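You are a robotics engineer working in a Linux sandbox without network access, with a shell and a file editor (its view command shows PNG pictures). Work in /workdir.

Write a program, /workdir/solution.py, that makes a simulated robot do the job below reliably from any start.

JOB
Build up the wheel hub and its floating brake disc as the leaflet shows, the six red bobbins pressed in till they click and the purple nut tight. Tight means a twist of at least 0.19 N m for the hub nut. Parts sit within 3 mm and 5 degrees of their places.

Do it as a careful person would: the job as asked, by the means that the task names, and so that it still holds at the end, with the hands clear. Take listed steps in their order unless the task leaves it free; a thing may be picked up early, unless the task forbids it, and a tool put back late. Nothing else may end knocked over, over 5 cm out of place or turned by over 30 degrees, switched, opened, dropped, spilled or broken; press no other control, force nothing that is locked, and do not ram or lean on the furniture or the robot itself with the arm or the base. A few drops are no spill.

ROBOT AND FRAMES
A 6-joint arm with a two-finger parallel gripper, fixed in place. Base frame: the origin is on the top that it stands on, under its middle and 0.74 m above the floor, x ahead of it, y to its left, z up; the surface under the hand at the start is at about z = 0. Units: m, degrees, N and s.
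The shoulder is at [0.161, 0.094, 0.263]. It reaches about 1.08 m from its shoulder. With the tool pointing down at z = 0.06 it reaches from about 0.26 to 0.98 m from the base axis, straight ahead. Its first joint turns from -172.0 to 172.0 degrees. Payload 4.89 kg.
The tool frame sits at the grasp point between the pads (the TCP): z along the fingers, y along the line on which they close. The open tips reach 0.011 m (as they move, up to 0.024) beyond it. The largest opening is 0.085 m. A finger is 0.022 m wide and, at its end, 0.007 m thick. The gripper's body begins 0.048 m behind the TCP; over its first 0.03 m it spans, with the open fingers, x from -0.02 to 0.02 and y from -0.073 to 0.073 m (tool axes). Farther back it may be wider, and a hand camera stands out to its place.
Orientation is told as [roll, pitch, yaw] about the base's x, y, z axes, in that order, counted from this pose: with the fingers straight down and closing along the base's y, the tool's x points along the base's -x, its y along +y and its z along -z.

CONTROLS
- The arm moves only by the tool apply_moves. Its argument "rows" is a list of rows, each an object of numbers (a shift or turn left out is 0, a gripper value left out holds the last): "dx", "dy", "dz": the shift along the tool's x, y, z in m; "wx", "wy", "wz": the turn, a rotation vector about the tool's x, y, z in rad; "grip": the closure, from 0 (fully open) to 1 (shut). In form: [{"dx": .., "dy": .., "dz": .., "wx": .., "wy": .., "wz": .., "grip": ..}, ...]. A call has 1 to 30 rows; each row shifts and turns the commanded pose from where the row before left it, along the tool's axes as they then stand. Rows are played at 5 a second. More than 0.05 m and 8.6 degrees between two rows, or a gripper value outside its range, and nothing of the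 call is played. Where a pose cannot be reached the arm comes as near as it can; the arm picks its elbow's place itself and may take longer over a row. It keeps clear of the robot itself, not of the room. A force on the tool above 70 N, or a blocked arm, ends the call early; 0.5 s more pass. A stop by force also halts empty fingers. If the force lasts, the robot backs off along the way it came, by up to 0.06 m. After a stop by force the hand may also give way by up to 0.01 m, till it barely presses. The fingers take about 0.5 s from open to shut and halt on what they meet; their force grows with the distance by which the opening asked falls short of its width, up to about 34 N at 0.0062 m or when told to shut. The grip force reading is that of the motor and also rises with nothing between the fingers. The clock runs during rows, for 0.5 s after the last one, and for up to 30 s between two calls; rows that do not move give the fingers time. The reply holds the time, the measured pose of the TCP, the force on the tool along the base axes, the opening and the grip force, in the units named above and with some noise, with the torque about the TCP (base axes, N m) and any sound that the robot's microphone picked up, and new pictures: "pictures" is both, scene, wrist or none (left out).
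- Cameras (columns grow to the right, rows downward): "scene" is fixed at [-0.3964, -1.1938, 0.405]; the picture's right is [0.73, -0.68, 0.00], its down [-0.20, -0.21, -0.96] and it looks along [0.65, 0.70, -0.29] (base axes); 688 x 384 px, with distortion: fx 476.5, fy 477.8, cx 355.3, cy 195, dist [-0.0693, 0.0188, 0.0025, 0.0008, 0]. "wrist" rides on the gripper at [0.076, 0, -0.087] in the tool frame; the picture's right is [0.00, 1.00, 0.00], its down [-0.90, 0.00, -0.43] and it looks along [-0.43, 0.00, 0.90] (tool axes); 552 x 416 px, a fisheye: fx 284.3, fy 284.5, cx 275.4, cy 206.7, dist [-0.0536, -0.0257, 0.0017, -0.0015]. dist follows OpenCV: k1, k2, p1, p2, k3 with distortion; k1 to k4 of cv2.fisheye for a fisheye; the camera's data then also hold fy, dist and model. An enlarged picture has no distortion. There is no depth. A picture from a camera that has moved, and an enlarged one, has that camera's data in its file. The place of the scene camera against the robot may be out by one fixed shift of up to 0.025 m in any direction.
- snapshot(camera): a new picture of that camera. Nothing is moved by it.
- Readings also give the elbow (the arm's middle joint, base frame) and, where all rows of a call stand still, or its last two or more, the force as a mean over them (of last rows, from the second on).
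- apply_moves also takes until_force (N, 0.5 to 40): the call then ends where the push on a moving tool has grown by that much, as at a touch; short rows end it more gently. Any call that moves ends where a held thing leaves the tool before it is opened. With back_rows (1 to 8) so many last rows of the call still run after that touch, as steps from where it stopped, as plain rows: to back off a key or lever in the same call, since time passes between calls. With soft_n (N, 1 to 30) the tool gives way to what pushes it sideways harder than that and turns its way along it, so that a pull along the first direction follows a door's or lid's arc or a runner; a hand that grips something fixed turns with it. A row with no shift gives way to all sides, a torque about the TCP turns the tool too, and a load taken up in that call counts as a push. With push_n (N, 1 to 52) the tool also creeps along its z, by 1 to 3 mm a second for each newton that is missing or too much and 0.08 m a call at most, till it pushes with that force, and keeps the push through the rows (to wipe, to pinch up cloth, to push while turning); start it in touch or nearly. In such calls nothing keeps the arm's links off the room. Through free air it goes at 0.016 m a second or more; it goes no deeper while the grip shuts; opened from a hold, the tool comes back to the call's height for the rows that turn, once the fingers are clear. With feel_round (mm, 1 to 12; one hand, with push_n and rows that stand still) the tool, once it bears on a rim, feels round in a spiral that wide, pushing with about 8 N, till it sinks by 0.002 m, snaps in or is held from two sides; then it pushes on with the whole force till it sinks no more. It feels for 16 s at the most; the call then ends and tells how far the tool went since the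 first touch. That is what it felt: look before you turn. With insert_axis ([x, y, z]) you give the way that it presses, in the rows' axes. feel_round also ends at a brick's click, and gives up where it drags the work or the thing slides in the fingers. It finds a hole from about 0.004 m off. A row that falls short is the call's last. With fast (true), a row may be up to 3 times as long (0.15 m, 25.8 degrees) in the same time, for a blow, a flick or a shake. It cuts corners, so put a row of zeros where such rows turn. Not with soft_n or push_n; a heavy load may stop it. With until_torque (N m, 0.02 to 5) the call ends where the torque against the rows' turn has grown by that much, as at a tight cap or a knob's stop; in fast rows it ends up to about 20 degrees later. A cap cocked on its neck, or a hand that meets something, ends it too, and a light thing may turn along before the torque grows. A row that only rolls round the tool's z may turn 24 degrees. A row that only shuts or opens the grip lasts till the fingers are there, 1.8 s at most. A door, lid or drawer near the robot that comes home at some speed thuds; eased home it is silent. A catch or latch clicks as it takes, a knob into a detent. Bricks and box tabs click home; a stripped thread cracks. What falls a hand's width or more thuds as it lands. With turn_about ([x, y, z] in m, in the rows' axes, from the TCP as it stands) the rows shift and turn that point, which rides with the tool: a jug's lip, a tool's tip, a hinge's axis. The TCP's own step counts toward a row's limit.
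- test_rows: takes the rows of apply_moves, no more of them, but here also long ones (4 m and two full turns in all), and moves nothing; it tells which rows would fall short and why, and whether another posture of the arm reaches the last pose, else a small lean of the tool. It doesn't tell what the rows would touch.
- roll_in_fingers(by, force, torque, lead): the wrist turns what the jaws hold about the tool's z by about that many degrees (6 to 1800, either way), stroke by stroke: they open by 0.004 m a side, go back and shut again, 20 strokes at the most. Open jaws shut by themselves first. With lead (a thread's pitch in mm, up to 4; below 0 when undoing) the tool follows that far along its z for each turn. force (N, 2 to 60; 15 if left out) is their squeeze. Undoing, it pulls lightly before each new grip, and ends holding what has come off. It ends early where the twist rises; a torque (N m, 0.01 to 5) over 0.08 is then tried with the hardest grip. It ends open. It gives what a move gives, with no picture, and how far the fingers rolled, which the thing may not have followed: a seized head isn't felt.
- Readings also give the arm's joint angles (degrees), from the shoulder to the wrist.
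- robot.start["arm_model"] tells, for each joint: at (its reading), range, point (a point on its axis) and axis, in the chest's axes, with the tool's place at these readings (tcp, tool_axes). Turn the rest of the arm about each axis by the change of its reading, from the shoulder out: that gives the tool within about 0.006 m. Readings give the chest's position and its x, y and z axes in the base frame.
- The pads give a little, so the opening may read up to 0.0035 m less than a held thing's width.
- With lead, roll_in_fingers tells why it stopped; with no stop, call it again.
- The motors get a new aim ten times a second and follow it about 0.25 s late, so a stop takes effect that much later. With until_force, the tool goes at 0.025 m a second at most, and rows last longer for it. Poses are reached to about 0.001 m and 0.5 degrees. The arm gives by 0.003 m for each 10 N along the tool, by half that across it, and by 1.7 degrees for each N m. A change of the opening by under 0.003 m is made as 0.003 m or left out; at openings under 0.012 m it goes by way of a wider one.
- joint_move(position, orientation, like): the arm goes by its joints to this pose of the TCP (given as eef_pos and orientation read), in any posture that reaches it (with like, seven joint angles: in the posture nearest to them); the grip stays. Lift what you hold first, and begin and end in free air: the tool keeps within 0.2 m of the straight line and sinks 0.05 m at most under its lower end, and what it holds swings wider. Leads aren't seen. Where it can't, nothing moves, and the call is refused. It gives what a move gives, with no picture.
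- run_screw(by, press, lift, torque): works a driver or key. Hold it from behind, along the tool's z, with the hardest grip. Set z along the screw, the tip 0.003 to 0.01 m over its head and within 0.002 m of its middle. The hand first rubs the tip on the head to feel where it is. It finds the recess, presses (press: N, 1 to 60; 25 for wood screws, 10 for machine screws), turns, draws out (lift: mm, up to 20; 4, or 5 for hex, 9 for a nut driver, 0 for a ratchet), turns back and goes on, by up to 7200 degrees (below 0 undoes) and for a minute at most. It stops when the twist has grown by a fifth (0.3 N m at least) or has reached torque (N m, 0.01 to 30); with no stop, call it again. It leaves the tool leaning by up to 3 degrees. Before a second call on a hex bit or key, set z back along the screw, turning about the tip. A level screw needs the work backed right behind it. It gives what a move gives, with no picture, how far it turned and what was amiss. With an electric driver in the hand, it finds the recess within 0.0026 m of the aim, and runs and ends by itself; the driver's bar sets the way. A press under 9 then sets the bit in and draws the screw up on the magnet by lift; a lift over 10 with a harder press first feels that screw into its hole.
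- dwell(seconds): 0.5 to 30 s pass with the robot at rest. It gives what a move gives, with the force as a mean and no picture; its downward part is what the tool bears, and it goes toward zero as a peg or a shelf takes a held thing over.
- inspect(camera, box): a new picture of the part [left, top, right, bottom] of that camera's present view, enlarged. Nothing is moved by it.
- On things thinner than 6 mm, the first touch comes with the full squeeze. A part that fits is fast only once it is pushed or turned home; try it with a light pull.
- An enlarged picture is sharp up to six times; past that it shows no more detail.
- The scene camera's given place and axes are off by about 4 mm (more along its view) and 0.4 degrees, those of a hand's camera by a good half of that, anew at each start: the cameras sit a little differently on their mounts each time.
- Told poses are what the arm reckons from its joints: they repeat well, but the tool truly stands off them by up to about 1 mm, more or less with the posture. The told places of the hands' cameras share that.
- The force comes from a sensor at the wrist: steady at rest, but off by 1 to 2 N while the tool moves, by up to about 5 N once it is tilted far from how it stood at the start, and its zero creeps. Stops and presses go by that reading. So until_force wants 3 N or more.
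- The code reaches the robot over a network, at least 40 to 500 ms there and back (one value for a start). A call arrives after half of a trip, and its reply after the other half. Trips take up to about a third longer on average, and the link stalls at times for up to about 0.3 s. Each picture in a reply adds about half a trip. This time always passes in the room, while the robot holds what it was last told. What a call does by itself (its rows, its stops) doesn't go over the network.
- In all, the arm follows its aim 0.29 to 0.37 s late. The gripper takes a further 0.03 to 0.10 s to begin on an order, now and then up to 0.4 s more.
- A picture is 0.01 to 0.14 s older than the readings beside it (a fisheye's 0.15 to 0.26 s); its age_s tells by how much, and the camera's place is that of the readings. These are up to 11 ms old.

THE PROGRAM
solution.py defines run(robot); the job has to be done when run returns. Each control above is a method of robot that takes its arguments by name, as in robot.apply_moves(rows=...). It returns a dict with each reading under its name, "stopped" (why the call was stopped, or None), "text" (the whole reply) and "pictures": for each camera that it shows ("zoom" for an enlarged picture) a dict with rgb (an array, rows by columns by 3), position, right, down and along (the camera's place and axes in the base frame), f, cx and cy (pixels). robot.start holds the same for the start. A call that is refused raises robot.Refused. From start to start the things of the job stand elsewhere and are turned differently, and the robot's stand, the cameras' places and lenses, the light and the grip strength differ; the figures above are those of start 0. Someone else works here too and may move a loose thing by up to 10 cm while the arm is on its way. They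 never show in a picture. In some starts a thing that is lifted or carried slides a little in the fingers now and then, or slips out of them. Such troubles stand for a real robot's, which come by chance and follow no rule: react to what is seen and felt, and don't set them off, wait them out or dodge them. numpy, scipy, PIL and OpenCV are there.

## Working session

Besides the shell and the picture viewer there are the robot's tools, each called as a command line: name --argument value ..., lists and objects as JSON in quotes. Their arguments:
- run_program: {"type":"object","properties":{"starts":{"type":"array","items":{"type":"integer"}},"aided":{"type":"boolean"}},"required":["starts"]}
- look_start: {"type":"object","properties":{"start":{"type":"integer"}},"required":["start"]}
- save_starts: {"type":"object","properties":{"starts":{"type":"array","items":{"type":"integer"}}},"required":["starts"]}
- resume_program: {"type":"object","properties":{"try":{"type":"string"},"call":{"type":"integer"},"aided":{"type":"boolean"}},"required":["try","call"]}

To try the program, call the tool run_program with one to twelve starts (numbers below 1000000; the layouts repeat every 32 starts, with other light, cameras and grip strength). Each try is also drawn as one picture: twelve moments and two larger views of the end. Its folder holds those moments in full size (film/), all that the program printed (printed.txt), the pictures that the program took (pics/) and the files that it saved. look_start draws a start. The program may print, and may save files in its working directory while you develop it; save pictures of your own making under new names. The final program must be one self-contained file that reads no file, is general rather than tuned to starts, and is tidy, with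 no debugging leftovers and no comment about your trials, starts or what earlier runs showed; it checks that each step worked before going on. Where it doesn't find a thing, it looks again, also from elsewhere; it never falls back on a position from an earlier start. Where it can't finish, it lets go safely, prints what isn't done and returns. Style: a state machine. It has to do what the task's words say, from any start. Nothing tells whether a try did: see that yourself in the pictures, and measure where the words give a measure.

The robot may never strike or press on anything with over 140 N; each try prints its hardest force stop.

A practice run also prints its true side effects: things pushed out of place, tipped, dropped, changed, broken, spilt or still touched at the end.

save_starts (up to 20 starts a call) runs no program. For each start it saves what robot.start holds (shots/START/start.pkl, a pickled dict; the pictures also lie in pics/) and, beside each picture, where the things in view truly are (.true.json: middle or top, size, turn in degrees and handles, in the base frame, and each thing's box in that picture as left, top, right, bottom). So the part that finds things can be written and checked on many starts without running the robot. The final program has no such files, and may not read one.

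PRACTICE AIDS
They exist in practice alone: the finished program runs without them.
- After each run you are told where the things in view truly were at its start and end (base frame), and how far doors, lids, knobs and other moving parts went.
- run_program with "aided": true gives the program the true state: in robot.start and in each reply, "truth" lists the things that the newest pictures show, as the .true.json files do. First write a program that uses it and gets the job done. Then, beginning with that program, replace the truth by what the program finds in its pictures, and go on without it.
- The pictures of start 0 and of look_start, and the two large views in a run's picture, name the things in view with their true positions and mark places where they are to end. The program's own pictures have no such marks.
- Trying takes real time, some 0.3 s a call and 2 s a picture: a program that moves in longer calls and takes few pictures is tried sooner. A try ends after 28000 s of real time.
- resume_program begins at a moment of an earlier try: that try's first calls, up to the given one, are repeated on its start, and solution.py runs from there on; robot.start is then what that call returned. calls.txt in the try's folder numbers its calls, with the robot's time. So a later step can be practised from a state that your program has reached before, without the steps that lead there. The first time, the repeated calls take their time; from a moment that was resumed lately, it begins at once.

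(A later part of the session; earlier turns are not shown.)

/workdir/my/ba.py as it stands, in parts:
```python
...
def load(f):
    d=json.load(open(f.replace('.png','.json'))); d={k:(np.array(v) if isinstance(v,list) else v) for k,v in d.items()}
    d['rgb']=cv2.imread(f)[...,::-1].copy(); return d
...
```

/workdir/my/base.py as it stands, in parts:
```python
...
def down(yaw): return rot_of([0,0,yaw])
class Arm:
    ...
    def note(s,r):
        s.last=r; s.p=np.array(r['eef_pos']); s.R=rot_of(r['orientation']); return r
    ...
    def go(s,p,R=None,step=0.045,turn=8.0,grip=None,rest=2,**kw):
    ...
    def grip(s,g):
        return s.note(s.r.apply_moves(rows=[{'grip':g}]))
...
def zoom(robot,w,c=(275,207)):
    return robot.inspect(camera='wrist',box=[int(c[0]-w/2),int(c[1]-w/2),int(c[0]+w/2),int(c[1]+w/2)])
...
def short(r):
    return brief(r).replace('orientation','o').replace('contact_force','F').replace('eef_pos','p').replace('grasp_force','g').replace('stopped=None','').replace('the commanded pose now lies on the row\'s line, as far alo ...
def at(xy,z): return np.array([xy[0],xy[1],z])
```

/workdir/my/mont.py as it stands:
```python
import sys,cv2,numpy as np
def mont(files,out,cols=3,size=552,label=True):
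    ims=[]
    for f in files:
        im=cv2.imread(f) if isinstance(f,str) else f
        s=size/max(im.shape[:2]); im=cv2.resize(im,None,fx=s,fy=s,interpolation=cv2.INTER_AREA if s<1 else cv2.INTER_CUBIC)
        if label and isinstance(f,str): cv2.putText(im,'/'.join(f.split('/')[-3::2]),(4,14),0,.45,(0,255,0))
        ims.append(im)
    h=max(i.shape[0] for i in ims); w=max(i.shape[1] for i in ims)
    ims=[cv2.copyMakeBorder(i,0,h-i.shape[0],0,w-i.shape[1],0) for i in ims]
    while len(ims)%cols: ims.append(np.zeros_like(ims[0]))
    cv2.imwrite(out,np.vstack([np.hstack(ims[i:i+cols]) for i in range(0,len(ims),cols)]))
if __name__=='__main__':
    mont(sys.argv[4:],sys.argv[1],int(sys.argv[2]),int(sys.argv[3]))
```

```bash
cd /workdir; cut -c1-250 runs/012_start0/printed.txt | sed 's/moment=[^]]*]//' | head -28; python3 my/mont.py my/a.png 4 400 $(ls runs/012_start0/pics/*zoom.png | tail -12); grep -n "" runs/012_start0/calls.txt | tail -22
```

```text
at bobbin time=108.7 p=[0.1457, -0.5896, 0.0355] o=[0.2, 0.1, 0.0] F=[-0.2, 0.0, 0.8]  opening=0.0327 g=0.1  | mean force: [-0.32, 0.0, 0.61]
grip time=109.8 p=[0.1457, -0.5896, 0.0355] o=[0.2, 0.1, 0.0] F=[-0.2, 0.0, 0.7]  opening=0.0168 g=33.7  | mean force: [-0.22, -0.06, 0.69]
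above time=117.2 p=[0.1747, -0.4922, 0.0832] o=[0.0, -0.3, 30.0] F=[-0.1, -0.3, 0.4]  opening=0.0168 g=33.6  | mean force: [-0.02, -0.27, 0.29]
SHORT 0.0118 0.3  stopped in row 8: the force on the tool changed by as much as was asked; the commanded pose now lies on the row's line, as far along as the tool got
in time=119.5 p=[0.1745, -0.4927, 0.0798] o=[0.0, -0.3, 30.0] F=[-0.4, 0.2, 0.8]  opening=0.0168 g=34.2 stopped=stopped in row 8: FORCE;  | stopped in row 8: FORCE; 
shut time=123.4 p=[0.1749, -0.4906, 0.1] o=[-0.1, 0.2, 30.0] F=[-0.5, -0.4, 0.0]  opening=0.0 g=27.5  | mean force: [-0.57, -0.37, -0.1]
SHORT 0.0104 0.2  stopped in row 13: the force on the tool changed by as much as was asked; the commanded pose now lies on the row's line, as far along as the tool got
touch time=126.5 p=[0.1757, -0.4917, 0.0804] o=[-0.1, 0.2, 30.0] F=[-0.2, -0.1, 1.2]  opening=0.0 g=24.0 stopped=stopped in row 13: FORCE;  | stopped in row 13: FORCE; 
0 time=127.9 p=[0.1757, -0.4918, 0.0804] o=[-0.1, 0.2, 30.0] F=[-0.1, 0.6, 3.2]  opening=0.0 g=23.7  | mean force: [-0.22, 0.52, 3.11]
1 time=129.2 p=[0.1757, -0.4918, 0.0803] o=[-0.1, 0.2, 30.0] F=[-0.3, 1.3, 5.8]  opening=0.0 g=24.0  | mean force: [-0.25, 1.34, 5.8]
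2 time=130.5 p=[0.1757, -0.4919, 0.0803] o=[-0.1, 0.2, 30.0] F=[-0.3, 2.2, 8.6]  opening=0.0 g=24.5  | mean force: [-0.23, 2.19, 8.47]
3 time=131.8 p=[0.1757, -0.4919, 0.0802] o=[0.0, 0.2, 30.0] F=[-0.2, 3.0, 11.1]  opening=0.0 g=24.2  | mean force: [-0.24, 2.99, 11.1]
4 time=133.2 p=[0.1757, -0.492, 0.0801] o=[0.0, 0.2, 30.0] F=[-0.3, 3.6, 13.8]  opening=0.0 g=24.3  | mean force: [-0.27, 3.81, 13.79]
5 time=134.5 p=[0.1757, -0.4921, 0.08] o=[0.0, 0.2, 30.0] F=[-0.3, 4.3, 16.4]  opening=0.0 g=24.0  | mean force: [-0.36, 4.48, 16.2]
6 time=135.8 p=[0.1756, -0.4921, 0.0799] o=[0.0, 0.2, 30.0] F=[-0.1, 4.9, 18.7]  opening=0.0 g=24.1  | mean force: [-0.33, 5.04, 18.71]
7 time=137.2 p=[0.1756, -0.4919, 0.079] o=[0.3, 0.2, 30.0] F=[0.1, 5.8, 19.3]  opening=0.0 g=24.0  | mean force: [0.42, 5.24, 19.24] / heard: snap
8 time=138.5 p=[0.1756, -0.4919, 0.079] o=[0.4, 0.2, 30.1] F=[-0.3, 6.8, 22.2]  opening=0.0 g=24.3  | mean force: [-0.23, 6.73, 21.99]
9 time=139.8 p=[0.1756, -0.4919, 0.079] o=[0.4, 0.2, 30.1] F=[-0.2, 7.7, 25.0]  opening=0.0 g=23.5  | mean force: [-0.31, 7.5, 24.52]
10 time=141.1 p=[0.1756, -0.492, 0.0789] o=[0.4, 0.2, 30.1] F=[-0.3, 8.3, 27.6]  opening=0.0 g=24.3  | mean force: [-0.34, 8.23, 26.98]
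11 time=142.5 p=[0.1757, -0.492, 0.0789] o=[0.4, 0.2, 30.1] F=[-0.4, 8.3, 27.7]  opening=0.0 g=24.0  | mean force: [-0.31, 8.38, 27.69]
SHORT 0.0107 0.2  None
SHORT 0.0294 0.3  None
ring time=154.0 p=[-0.0268, -0.5831, 0.0206] o=[0.3, -0.2, -0.2] F=[-0.3, -0.2, 0.5]  opening=0.0571 g=34.0  | mean force: [-0.28, 0.15, 0.73]
SHORT 0.0468 0.5  None
above time=161.1 p=[0.2298, -0.4615, 0.1354] o=[-0.1, -0.3, -0.2] F=[-0.9, -0.2, -0.3]  opening=0.0571 g=33.5  | mean force: [-0.45, -0.45, -0.49]
SHORT 0.0455 0.3  stopped in row 9: the force on the tool changed by as much as was asked; the commanded pose now lies on the row's line, as far along as the tool got
down time=163.5 p=[0.2297, -0.4605, 0.1171] o=[0.2, -0.2, -0.2] F=[0.3, 0.7, -1.0]  opening=0.0568 g=33.2 stopped=stopped in row 9: FORCE;  | stopped in row 9: FORCE; 
   bottom z 0.0965 0.055
125:125 235.5 s apply_moves
126:126 235.6 s inspect
127:127 239.1 s apply_moves
128:128 240.7 s apply_moves
129:129 242.2 s apply_moves
130:130 243.9 s apply_moves
131:131 246.2 s apply_moves
132:132 248.8 s apply_moves
133:133 250.3 s apply_moves
134:134 251.8 s apply_moves
135:135 253.5 s apply_moves
136:136 255.9 s apply_moves
137:137 257.8 s apply_moves
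138:138 259.5 s apply_moves
139:139 259.6 s inspect
140:140 260.9 s apply_moves
141:141 263.2 s roll_in_fingers
142:142 263.2 s inspect
143:143 265.5 s roll_in_fingers
144:144 265.6 s inspect
145:145 267.3 s apply_moves
146:146 267.4 s inspect
```

View /workdir/my/a.png

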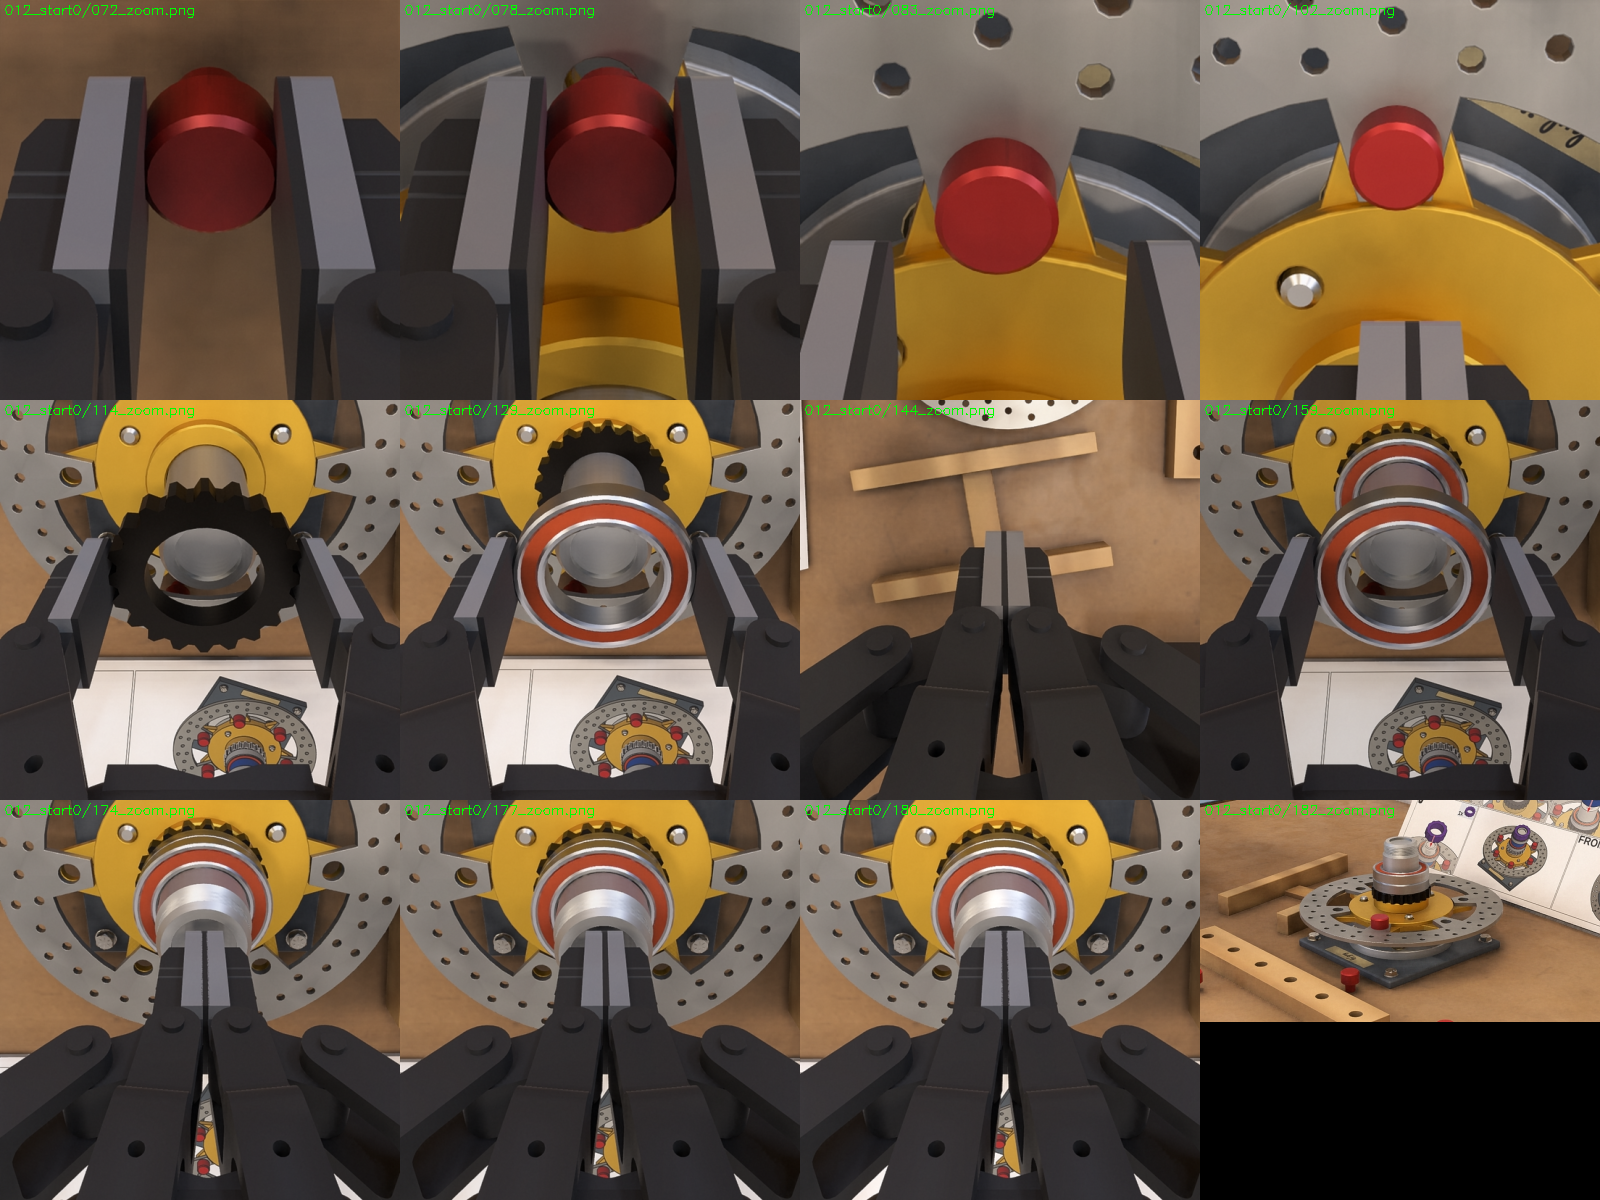

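```bash
cd /workdir; cat > my/e5.py <<'EOF'
H=np.array([0.2293,-0.4603])
def tip(w): return np.interp(w,[0,.025,.044,.054,.065,.085],[.024,.0238,.022,.0203,.018,.011])
def run(robot):
    a=Arm(robot)
    def P(t): print(t,short(a.last))
    def find(n):
        t=robot.snapshot(camera='scene')['truth']; t=t['things'] if isinstance(t,dict) else t
        c=[x['centre'] for x in t if x['name']==n][0]; print(n,c,a.p,a.last['time']); return np.array(c[:2])-[.0005,.0003]
    for nm,w,h,seat in (('bearing spacer',.044,.015,.084),('hub nut',.05,.012,.099)):
        find('hub nut'); c=find(nm); R=down(-90)
        if nm=='bearing spacer': R=Rot.from_euler('x',-20,degrees=True).as_matrix()@down(-90)
        z=R[:,2]; low=.0015+.011*np.hypot(*z[:2]); g=at(c,low)-z*tip(w)
        a.go(at(H,.2)+[-.05,-.1,0],R,grip=.1); find('hub nut'); a.go(g-z*.08+[0,0,.03],R);  c=find(nm); g=at(c,low)-z*tip(w); a.go(g-z*.08+[0,0,.03],R); a.go(g,R,step=.02,rest=3);a.go(g,R,rest=3); a.grip(1); P(nm); find('hub nut')
        off=a.p-at(c,0)
        a.go(g-z*.08+[0,0,.03],R); a.go(at(H,.2)+[-.05,-.1,0],R);a.go(at(H,.13)+off,R,rest=3); a.go(at(H,.115)+off,R,rest=4); P('above'); zoom(robot,220,(275,260))
        a.go(at(H,seat-.004)+off,R,step=.003,rest=3,until_force=8,soft_n=2); P('down'); print('   bottom z',a.p[2]-off[2],seat)
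        if nm=='hub nut': break
        a.grip(.3); a.go(at(H,.16)+off,R)
    for i in range(2):
        a.note(robot.roll_in_fingers(by=1800,force=15,torque=.3,lead=1.5)); P('roll'); zoom(robot,220,(275,260))
    a.go(at(H,.2),down(0),rest=3); robot.inspect(camera='scene',box=[270,180,410,280])
EOF
cat my/base.py my/e5.py > solution.py
```

```text
(no output)
```

resume_program --try "runs/012_start0" --call 129 --aided true

```text
start 0: the program ran to its end; ended at 409 s after 42 calls; force stops 0; side effects: none; picture: runs/013_start0/film.png
truly, at the start (base frame, m): disc carrier middle [0.257, -0.612, 0.01], turned -72.0 degrees; floating brake disc middle [0.248, -0.293, 0.024], turned -73.0 degrees; toothed ring middle [-0.027, -0.582, 0.005], turned 69.0 degrees; wheel bearing middle [0.388, -0.808, 0.005], turned 41.0 degrees; bearing spacer middle [0.188, -0.911, 0.008], turned 169.0 degrees; wheel bearing middle [0.024, -0.714, 0.005], turned -151.0 degrees; disc bobbin middle [0.128, -0.507, 0.01], turned 147.0 degrees; disc bobbin middle [0.146, -0.589, 0.01], turned 12.0 degrees; disc bobbin middle [0.329, -0.478, 0.01], turned 77.0 degrees; disc bobbin middle [0.12, -0.64, 0.01], turned -86.0 degrees; disc bobbin middle [0.031, -0.23, 0.01], turned -100.0 degrees; disc bobbin middle [0.024, -0.412, 0.01], turned -24.0 degrees; hub nut middle [0.127, -0.805, 0.006], turned -169.0 degrees; leaflet middle [0.489, -0.46, 0.133], turned -90.0 degrees; disc rest middle [0.248, -0.293, 0.011], turned -81.0 degrees
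truly, at the end (base frame, m): disc carrier middle [0.23, -0.46, 0.046], turned -89.0 degrees; floating brake disc middle [0.23, -0.46, 0.043], turned -89.0 degrees; toothed ring middle [0.23, -0.46, 0.06], turned 65.0 degrees; wheel bearing middle [0.23, -0.46, 0.079], turned 44.0 degrees; bearing spacer middle [0.114, -0.953, 0.008], turned 169.0 degrees; wheel bearing middle [0.23, -0.46, 0.069], turned -151.0 degrees; disc bobbin middle [0.128, -0.507, 0.01], turned 147.0 degrees; disc bobbin middle [0.176, -0.492, 0.045], turned 52.0 degrees; disc bobbin middle [0.12, -0.64, 0.01], turned -86.0 degrees; disc bobbin middle [0.031, -0.23, 0.01], turned -100.0 degrees; disc bobbin middle [0.024, -0.412, 0.01], turned -24.0 degrees; hub nut middle [0.23, -0.46, 0.106], turned -159.0 degrees; bobbin board middle [0.08, -0.46, 0.009], turned -90.0 degrees; disc rest middle [0.248, -0.293, 0.011], turned -81.0 degrees; leaflet middle [0.489, -0.46, 0.133], turned -90.0 degrees
0.127, -0.805, 0.006] [ 0.1796 -0.5607  0.1996] 245.9
bearing spacer [0.188, -0.911, 0.008] [ 0.1875 -0.876   0.13  ] 248.7
bearing spacer time=255.5 p=[0.1877, -0.9044, 0.0263] o=[0.0, -19.6, -89.9] F=[-1.1, -0.2, 1.8] moment=[0.09, -0.09, 0.05] opening=0.0 g=24.6  | mean force: [-0.79, -0.13, 1.33]
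hub nut [0.127, -0.805, 0.006] [ 0.1877 -0.9044  0.0263] 255.5
above time=263.7 p=[0.2295, -0.4533, 0.1412] o=[0.1, -20.1, -90.3] F=[-0.6, 0.0, 0.8] moment=[0.01, -0.06, 0.03] opening=0.0 g=24.9  | mean force: [-0.65, -0.16, 0.81]
SHORT 0.0306 0.3  stopped in row 4: the force on the tool changed by as much as was asked; the commanded pose now lies on the row's line, as far along as the tool got
down time=265.1 p=[0.2296, -0.4533, 0.1369] o=[0.1, -20.1, -90.3] F=[-0.3, -0.3, 2.2] moment=[0.04, -0.04, 0.03] opening=0.0 g=24.8 stopped=stopped in row 4: FORCE;  | stopped in row 4: FORCE; 
   bottom z 0.11059999999999999 0.084
hub nut [0.127, -0.805, 0.006] [ 0.2295 -0.4531  0.1863] 268.0
hub nut [0.127, -0.805, 0.006] [ 0.2295 -0.4531  0.1863] 268.0
hub nut [0.127, -0.805, 0.006] [ 0.1792 -0.5609  0.2   ] 269.9
hub nut [0.127, -0.805, 0.006] [ 0.1269 -0.8047  0.1322] 272.3
hub nut time=279.8 p=[0.1261, -0.8056, 0.0225] o=[0.2, 0.1, -89.8] F=[-0.1, 0.3, 0.6] moment=[-0.04, 0.01, 0.0] opening=0.0488 g=34.1  | mean force: [0.02, 0.38, 0.57]
hub nut [0.126, -0.805, 0.006] [ 0.1261 -0.8056  0.0225] 279.8
above time=287.6 p=[0.2293, -0.4602, 0.1379] o=[-0.1, 0.0, -90.3] F=[-0.4, -0.1, 0.3] moment=[0.01, -0.06, 0.0] opening=0.0488 g=33.7  | mean force: [-0.4, -0.19, 0.11]
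SHORT 0.0107 0.3  stopped in row 6: the force on the tool changed by as much as was asked; the commanded pose now lies on the row's line, as far along as the tool got
down time=289.3 p=[0.23, -0.4603, 0.1281] o=[0.0, 0.0, -89.7] F=[0.3, -0.6, 1.0] moment=[0.11, -0.14, 0.02] opening=0.0485 g=33.1 stopped=stopped in row 6: FORCE;  | stopped in row 6: FORCE; 
   bottom z 0.1056 0.099
roll time=355.8 p=[0.2309, -0.4592, 0.1233] o=[0.9, 0.0, 120.8] F=[-0.5, 0.2, 0.0] moment=[-0.02, -0.08, 0.01] opening=0.0716 g=0.1  | mean force: [-0.83, -0.27, -0.13] / fingers rolled: 1050.0 / strokes: 7
roll time=404.5 p=[0.23, -0.4597, 0.1225] o=[-0.5, -0.1, -98.0] F=[-0.4, 0.2, 0.1] moment=[-0.01, -0.08, 0.01] opening=0.0719 g=0.1 stopped=the twist at the wrist rose to the torque asked for | mean force: [-0.42, 0.0, 0.19] / fingers rolled: 384.0 / strokes: 5 / stopped: the twist at the wrist rose to the torque asked for
```

```bash
cd /workdir; python3 - <<'EOF'
import sys,pickle,json; sys.path.insert(0,'my')
from mont import mont
import numpy as np,cv2
ims=[]
for i in range(32):
    d=pickle.load(open(f'shots/{i}/start.pkl','rb')); p=d['pictures']['scene']
    t=json.load(open(f'shots/{i}/pics/000_scene.true.json'))['things']
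    c=np.array([x['centre'] for x in t if x['name'] in('disc carrier','hub nut','floating brake disc','disc bobbin')])
    car=[x['centre'] for x in t if x['name']=='disc carrier']
    hit=p['position']-p['along']*p['position'][2]/p['along'][2]
    print(i,np.round(d['eef_pos'],2),d['orientation'],np.round(d['joint angles'])[[0,3,6]],'cam',p['position'].round(2),'hit',hit[:2].round(2),'mean',c.mean(0)[:2].round(2),len(t))
    im=p['rgb'][...,::-1].copy(); cv2.putText(im,str(i),(5,30),0,1,(0,255,0),2); ims.append(im)
mont(ims[:32:2],'my/a.png',4,500)
EOF
```

```text
0 [ 0.5  -0.27  0.38] [0.0, 0.0, 0.0] [-47.  98. -47.] cam [-0.4  -1.19  0.4 ] hit [ 0.51 -0.22] mean [ 0.16 -0.51] 15
1 [ 0.39 -0.22  0.3 ] [0.0, 0.0, 0.0] [-53. 122. -53.] cam [ 0.6  -0.7   0.92] hit [ 0.58 -0.08] mean [ 0.55 -0.17] 15
2 [ 0.17 -0.57  0.36] [0.0, 0.0, 0.0] [-93.  90. -93.] cam [-0.36 -1.12  0.66] hit [ 0.34 -0.5 ] mean [ 0.27 -0.54] 14
3 [ 0.4  -0.32  0.35] [0.0, -0.3, -0.1] [-60. 108. -60.] cam [ 0.71 -0.98  0.77] hit [ 0.45 -0.12] mean [ 0.53 -0.17] 14
4 [ 0.16 -0.41  0.34] [0.0, 0.0, -0.1] [-95. 115. -95.] cam [-0.11 -0.99  0.98] hit [ 0.23 -0.52] mean [ 0.21 -0.52] 15
5 [ 0.34 -0.5   0.38] [0.0, 0.0, 0.0] [-74.  90. -74.] cam [ 0.69 -1.02  0.68] hit [ 0.5  -0.05] mean [ 0.53 -0.11] 13
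6 [-0.02 -0.64  0.33] [0.0, 0.0, 0.0] [-109.   82. -109.] cam [-0.12 -1.05  0.68] hit [ 0.41 -0.4 ] mean [ 0.28 -0.43] 13
7 [ 0.1  -0.54  0.4 ] [-0.1, 0.0, 0.0] [-100.   91. -100.] cam [-0.11 -0.87  0.89] hit [ 0.28 -0.45] mean [ 0.28 -0.52] 14
8 [ 0.3  -0.36  0.37] [0.0, 0.0, 0.0] [-74. 110. -74.] cam [-0.1  -0.91  0.83] hit [ 0.33 -0.43] mean [ 0.27 -0.39] 15
9 [ 0.43 -0.25  0.36] [0.0, 0.0, 0.0] [-51. 110. -51.] cam [ 0.6  -0.83  0.99] hit [ 0.49 -0.17] mean [ 0.53 -0.17] 14
10 [ 0.46 -0.18  0.33] [0.0, 0.0, 0.0] [-42. 114. -42.] cam [ 0.68 -1.03  0.76] hit [ 0.48 -0.07] mean [ 0.56 -0.28] 16
11 [-0.05  0.52  0.4 ] [0.0, 0.0, -0.2] [88. 94. 88.] cam [0.66 1.22 0.65] hit [0.11 0.41] mean [0.16 0.53] 14
12 [ 0.15 -0.61  0.32] [0.0, 0.0, -0.1] [-94.  88. -94.] cam [-0.31 -1.12  0.71] hit [ 0.27 -0.59] mean [ 0.2  -0.52] 14
13 [ 0.18 -0.52  0.29] [-0.1, 0.0, 0.0] [-92. 105. -92.] cam [-0.34 -1.09  0.76] hit [ 0.32 -0.43] mean [ 0.3  -0.56] 14
14 [0.56 0.4  0.34] [0.0, 0.0, 0.1] [26. 83. 26.] cam [0.43 0.51 1.15] hit [0.19 0.6 ] mean [0.13 0.61] 14
15 [ 0.5  -0.14  0.33] [0.0, 0.0, 0.0] [-34. 112. -34.] cam [-0.09 -1.09  0.8 ] hit [ 0.41 -0.43] mean [ 0.25 -0.45] 15
16 [ 0.53 -0.22  0.34] [-0.1, 0.0, 0.0] [-39. 102. -39.] cam [-0.1  -1.01  0.93] hit [ 0.28 -0.35] mean [ 0.3  -0.49] 15
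17 [-0.12 -0.77  0.3 ] [0.0, 0.0, 0.0] [-113.   53. -113.] cam [-0.16 -1.12  0.77] hit [ 0.31 -0.38] mean [ 0.3  -0.54] 13
18 [ 0.35 -0.37  0.35] [-0.2, 0.1, 0.1] [-69. 109. -69.] cam [-0.16 -1.06  0.86] hit [ 0.32 -0.45] mean [ 0.28 -0.47] 16
19 [ 0.46 -0.32  0.35] [0.0, 0.0, 0.0] [-54. 101. -54.] cam [ 0.67 -0.85  0.9 ] hit [ 0.43 -0.19] mean [ 0.56 -0.22] 14
20 [ 0.21 -0.58  0.32] [0.0, 0.0, 0.0] [-88.  91. -88.] cam [-0.17 -1.19  0.7 ] hit [ 0.27 -0.43] mean [ 0.31 -0.46] 14
21 [ 0.43 -0.21  0.36] [-0.1, -0.1, 0.2] [-48. 113. -48.] cam [-0.33 -1.14  0.67] hit [ 0.33 -0.35] mean [ 0.32 -0.6 ] 15
22 [ 0.42 -0.33  0.35] [0.0, 0.0, 0.0] [-59. 106. -59.] cam [-0.24 -1.14  0.76] hit [ 0.48 -0.47] mean [ 0.27 -0.5 ] 16
23 [0.52 0.24 0.36] [0.0, 0.0, 0.0] [13. 99. 13.] cam [ 0.55 -0.85  0.91] hit [ 0.52 -0.1 ] mean [ 0.54 -0.08] 15
24 [0.25 0.46 0.39] [0.1, -0.1, 0.0] [52. 99. 52.] cam [0.84 0.64 0.84] hit [0.07 0.56] mean [0.12 0.46] 14
25 [0.25 0.41 0.29] [0.0, 0.0, 0.1] [ 48. 117.  48.] cam [ 1.02 -0.24  0.8 ] hit [0.46 0.31] mean [0.47 0.24] 16
26 [ 0.4  -0.2   0.33] [0.0, 0.0, 0.0] [-51. 120. -51.] cam [ 0.75 -0.83  0.85] hit [ 0.52 -0.1 ] mean [ 0.59 -0.11] 14
27 [ 0.06 -0.57  0.36] [0.1, 0.0, 0.0] [-104.   93. -104.] cam [ 0.06 -1.02  0.87] hit [ 0.23 -0.43] mean [ 0.28 -0.46] 14
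28 [ 0.4  -0.3   0.34] [0.0, 0.0, 0.0] [-58. 112. -58.] cam [-0.15 -1.12  0.86] hit [ 0.31 -0.5 ] mean [ 0.33 -0.49] 16
29 [ 0.46 -0.01  0.35] [0.0, 0.0, 0.0] [-21. 116. -21.] cam [-0.29 -0.45  1.14] hit [ 0.15 -0.56] mean [ 0.18 -0.58] 14
30 [0.54 0.28 0.39] [0.0, 0.0, 0.0] [16. 92. 16.] cam [ 0.74 -0.7   0.94] hit [ 0.45 -0.16] mean [ 0.56 -0.11] 14
31 [ 0.19 -0.41  0.34] [0.0, 0.0, 0.0] [-90. 115. -90.] cam [-0.35 -1.04  0.76] hit [ 0.34 -0.53] mean [ 0.3 -0.5] 16
```

View /workdir/my/a.png

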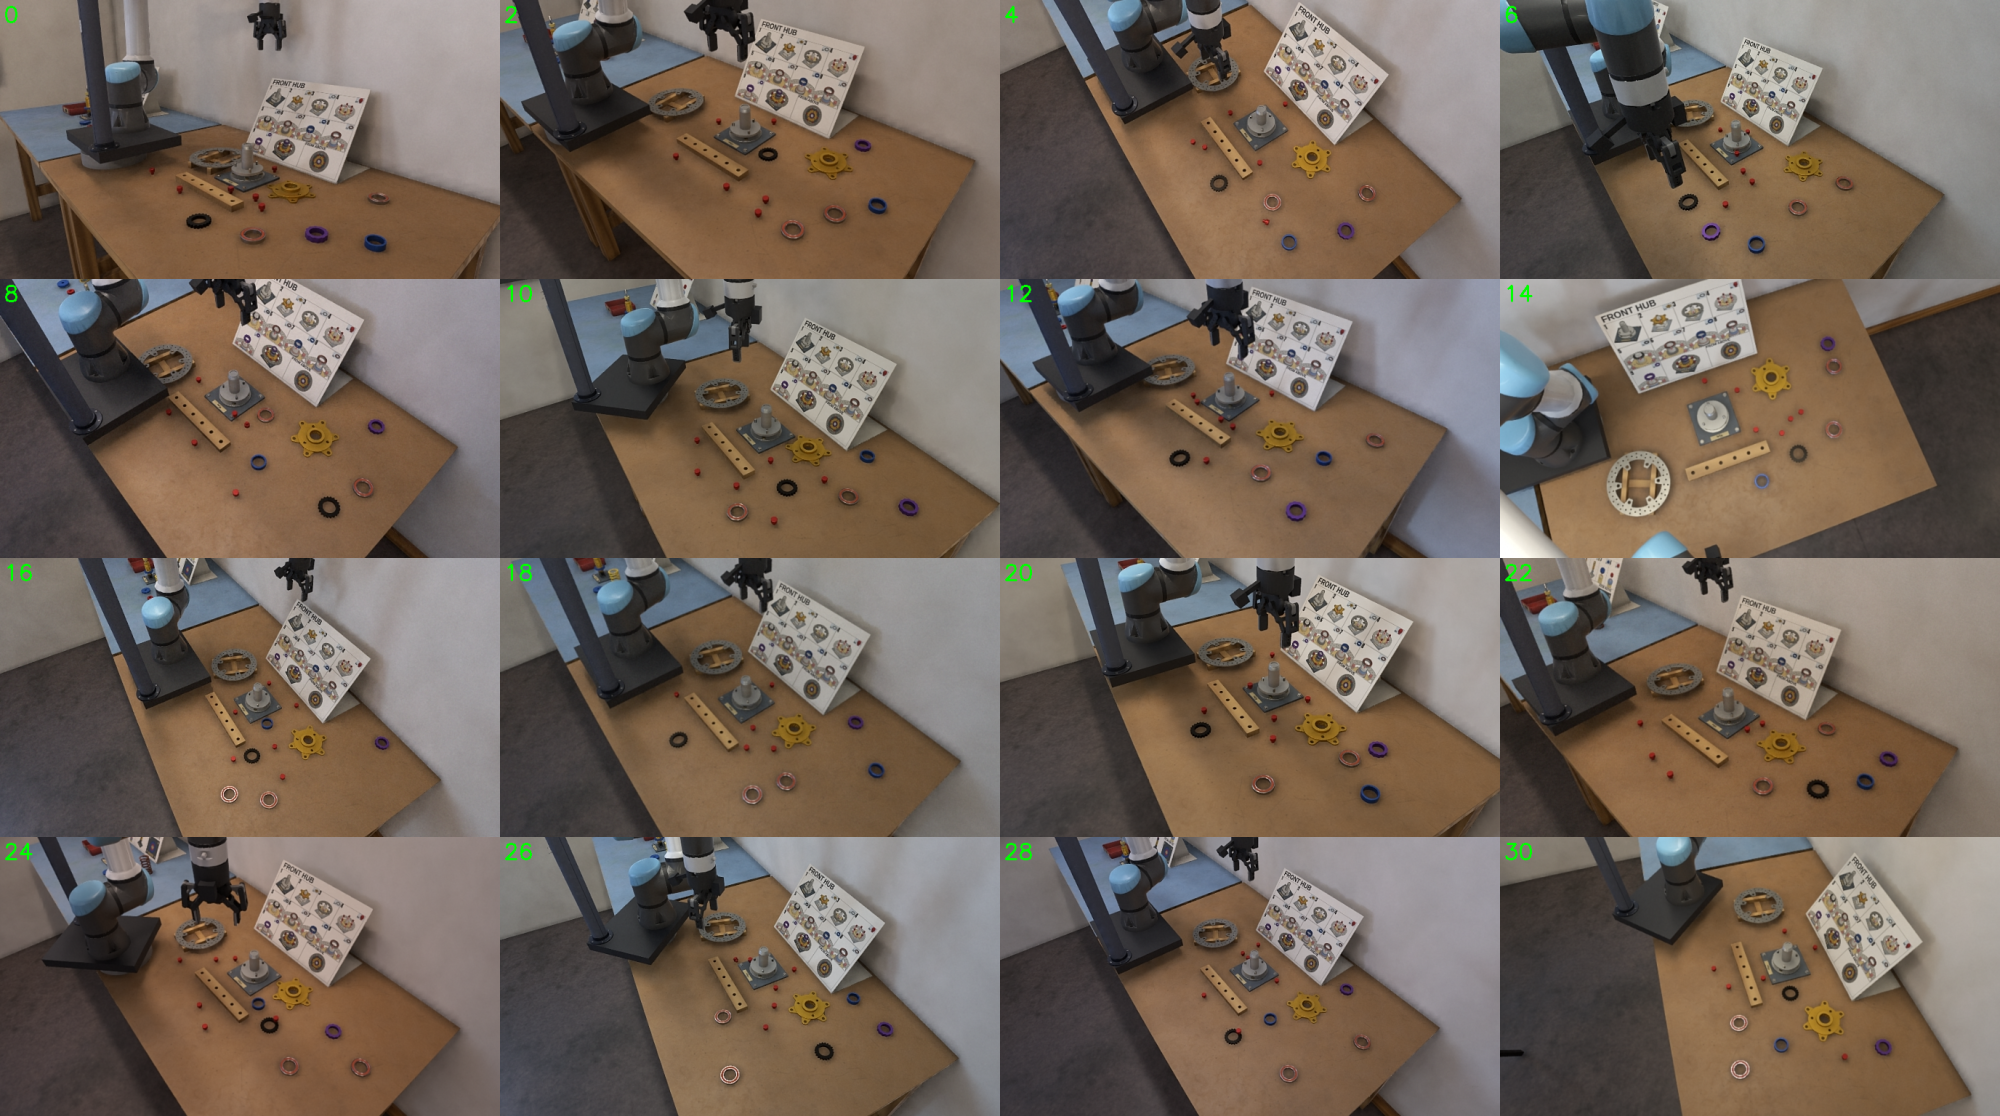

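```bash
cd /workdir; cat > my/t.py <<'EOF'
import sys,pickle,json; sys.path.insert(0,'my')
import numpy as np,cv2
np.set_printoptions(precision=2,suppress=True,linewidth=200)
def chroma(rgb):
    L=np.log(cv2.GaussianBlur(rgb.astype(np.float32),(0,0),.8)+6)
    return np.dstack([L[...,0]-L[...,1],L[...,2]-L[...,1],L.mean(2)])
def table(c):
    m=(c[...,0]>.1)&(c[...,2]>3.6)&(c[...,1]<-.08); t=np.median(c[m],0)
    for i in range(3):
        m=(np.hypot(c[...,0]-t[0],c[...,1]-t[1])<.1); t=np.median(c[m],0)
    return t
for i in range(32):
    d=pickle.load(open(f'shots/{i}/start.pkl','rb')); p=d['pictures']['scene']
    T=json.load(open(f'shots/{i}/pics/000_scene.true.json'))['things']
    c=chroma(p['rgb']); t=table(c); c=c-t
    g=((c[...,1]<-.4)&(abs(c[...,0])<.25)).astype(np.uint8)
    n,l,s,ce=cv2.connectedComponentsWithStats(g); o=np.argsort(-s[1:,4])+1
    b=[x['box'] for x in T if x['name']=='disc carrier']
    w=chroma(d['pictures']['wrist']['rgb'])
    print(i,t,table(w),s[o[:3],4],ce[o[0]].round(),b,np.median(c[l==o[0]],0))
EOF
python3 my/t.py
```

```text
0 [ 0.31 -0.36  4.51] [ 0.28 -0.3   4.69] [1205   23   22] [400. 263.] [[367, 248, 435, 281]] [ 0.06 -0.63 -0.35]
1 [ 0.3  -0.36  4.59] [ 0.27 -0.36  4.9 ] [1727  132    8] [387. 211.] [[358, 185, 416, 240]] [ 0.   -0.72 -0.07]
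2 [ 0.31 -0.37  4.51] [ 0.29 -0.35  4.75] [1616   27   10] [452. 224.] [[419, 202, 486, 248]] [ 0.04 -0.72 -0.24]
3 [ 0.28 -0.33  4.62] [ 0.27 -0.31  4.7 ] [1132   43    6] [416. 219.] [[389, 199, 441, 240]] [ 0.04 -0.7  -0.19]
4 [ 0.28 -0.33  4.65] [ 0.32 -0.37  4.84] [1521    3    3] [428. 219.] [[401, 193, 455, 246]] [ 0.02 -0.7  -0.06]
5 [ 0.27 -0.33  4.52] [ 0.21 -0.3   4.98] [1238    1] [403. 238.] [[374, 219, 434, 257]] [ 0.03 -0.68 -0.18]
6 [ 0.23 -0.34  4.61] [ 0.15 -0.26  4.89] [1247    2    2] [417. 228.] [[391, 208, 444, 250]] [ 0.04 -0.69 -0.2 ]
7 [ 0.27 -0.34  4.52] [ 0.21 -0.3   4.67] [1445   10    2] [433. 207.] [[404, 185, 461, 232]] [ 0.03 -0.72 -0.11]
8 [ 0.28 -0.3   4.65] [ 0.34 -0.35  4.55] [1868   13    5] [433. 219.] [[400, 194, 467, 246]] [ 0.03 -0.69 -0.2 ]
9 [ 0.31 -0.37  4.69] [ 0.29 -0.38  4.66] [1503   90   69] [428. 213.] [[399, 188, 456, 239]] [ 0.   -0.71 -0.04]
10 [ 0.25 -0.36  4.51] [ 0.29 -0.37  4.62] [1471   66    5] [424. 236.] [[392, 215, 456, 258]] [ 0.04 -0.69 -0.23]
11 [ 0.27 -0.38  4.62] [ 0.24 -0.35  4.99] [1189   48   40] [406. 231.] [[377, 213, 434, 251]] [ 0.04 -0.7  -0.28]
12 [ 0.24 -0.27  4.62] [ 0.22 -0.29  4.78] [1639   87    2] [385. 216.] [[352, 193, 418, 239]] [ 0.04 -0.71 -0.19]
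13 [ 0.3  -0.41  4.59] [ 0.29 -0.41  4.78] [1390   65    7] [451. 238.] [[422, 218, 479, 261]] [ 0.03 -0.71 -0.18]
14 [ 0.24 -0.32  4.71] [ 0.21 -0.31  4.86] [1627    2    1] [373. 137.] [[345, 109, 401, 166]] [ 0.02 -0.71 -0.11]
15 [ 0.26 -0.36  4.61] [ 0.19 -0.29  4.61] [1127   21   16] [352. 233.] [[325, 214, 379, 252]] [ 0.03 -0.69 -0.15]
16 [ 0.26 -0.33  4.63] [ 0.25 -0.33  4.64] [1297   56   16] [423. 253.] [[397, 230, 449, 278]] [ 0.03 -0.7  -0.13]
17 [ 0.34 -0.41  4.75] [ 0.3  -0.39  4.94] [2086   61    6] [488. 301.] [[454, 272, 521, 331]] [ 0.02 -0.7  -0.18]
18 [ 0.24 -0.33  4.52] [ 0.23 -0.34  4.57] [1586   81   10] [404. 238.] [[374, 214, 435, 263]] [ 0.03 -0.71 -0.15]
19 [ 0.26 -0.32  4.59] [ 0.24 -0.32  4.88] [1729    2    2] [467. 252.] [[436, 227, 499, 279]] [ 0.02 -0.71 -0.1 ]
20 [ 0.27 -0.36  4.59] [ 0.22 -0.3   4.64] [1817    7    3] [441. 235.] [[406, 213, 477, 258]] [ 0.03 -0.69 -0.18]
21 [ 0.26 -0.34  4.63] [ 0.27 -0.34  4.78] [1281    8    8] [457. 241.] [[428, 222, 485, 262]] [ 0.03 -0.69 -0.27]
22 [ 0.31 -0.4   4.53] [ 0.29 -0.38  4.77] [1728   48    6] [387. 260.] [[354, 237, 421, 284]] [ 0.03 -0.72 -0.18]
23 [ 0.25 -0.31  4.56] [ 0.2  -0.3   4.72] [1460   48    4] [417. 229.] [[388, 205, 445, 254]] [ 0.04 -0.7  -0.15]
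24 [ 0.33 -0.34  4.56] [ 0.25 -0.3   4.8 ] [1303  110    5] [403. 215.] [[375, 193, 430, 239]] [ 0.01 -0.7  -0.08]
25 [ 0.28 -0.34  4.56] [ 0.28 -0.32  4.72] [1364   77   23] [460. 219.] [[432, 198, 490, 243]] [ 0.04 -0.73 -0.32]
26 [ 0.23 -0.31  4.61] [ 0.21 -0.32  4.71] [1389    5    2] [425. 235.] [[397, 212, 454, 259]] [ 0.02 -0.7  -0.11]
27 [ 0.26 -0.3   4.67] [ 0.29 -0.31  4.78] [1622    2] [438. 243.] [[408, 219, 469, 269]] [ 0.01 -0.7  -0.03]
28 [ 0.26 -0.27  4.6 ] [ 0.22 -0.27  4.77] [1217   57   32] [422. 234.] [[395, 213, 449, 257]] [ 0.03 -0.69 -0.16]
29 [ 0.28 -0.37  4.68] [ 0.26 -0.35  4.93] [1357  226   21] [375. 140.] [[350, 116, 401, 166]] [ 0.02 -0.73 -0.12]
30 [ 0.27 -0.36  4.63] [ 0.26 -0.38  4.58] [1708    3    2] [445. 253.] [[417, 226, 473, 281]] [ 0.02 -0.73 -0.07]
31 [ 0.24 -0.29  4.53] [ 0.21 -0.28  4.84] [1167  420   16] [390. 210.] [[363, 192, 418, 231]] [ 0.04 -0.71 -0.22]
```

```bash
cd /workdir; cat > my/e6.py <<'EOF'
def chroma(rgb):
    L=np.log(cv2.GaussianBlur(rgb.astype(np.float32),(0,0),.8)+6)
    return np.dstack([L[...,0]-L[...,1],L[...,2]-L[...,1],L.mean(2)])
def table(c):
    m=(c[...,0]>.1)&(c[...,2]>3.6)&(c[...,1]<-.08); t=np.median(c[m],0)
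    for i in range(3):
        m=(np.hypot(c[...,0]-t[0],c[...,1]-t[1])<.1); t=np.median(c[m],0)
    return t
def run(robot):
    a=Arm(robot); p=robot.start['pictures']['scene']; c=chroma(p['rgb']); c=c-table(c)
    n,l,s,ce=cv2.connectedComponentsWithStats(((c[...,1]<-.4)&(abs(c[...,0])<.25)).astype(np.uint8)); u=ce[np.argmax(s[1:,4])+1]
    d=p['along']+p['right']*(u[0]-p['cx'])/p['f']+p['down']*(u[1]-p['cy'])/p['f']; g=p['position']-d*p['position'][2]/d[2]
    az=np.arctan2(g[1],g[0]); e=np.array([np.cos(az),np.sin(az)]); out=[]
    for r in (.42,.58,.74):
        a.go(at(e*r,.36),down(np.degrees(az)),rest=4,pictures='wrist'); out.append(a.last)
    pickle.dump(out,open('survey.pkl','wb'))
EOF
cat my/base.py my/e6.py > solution.py
```

```text
(no output)
```

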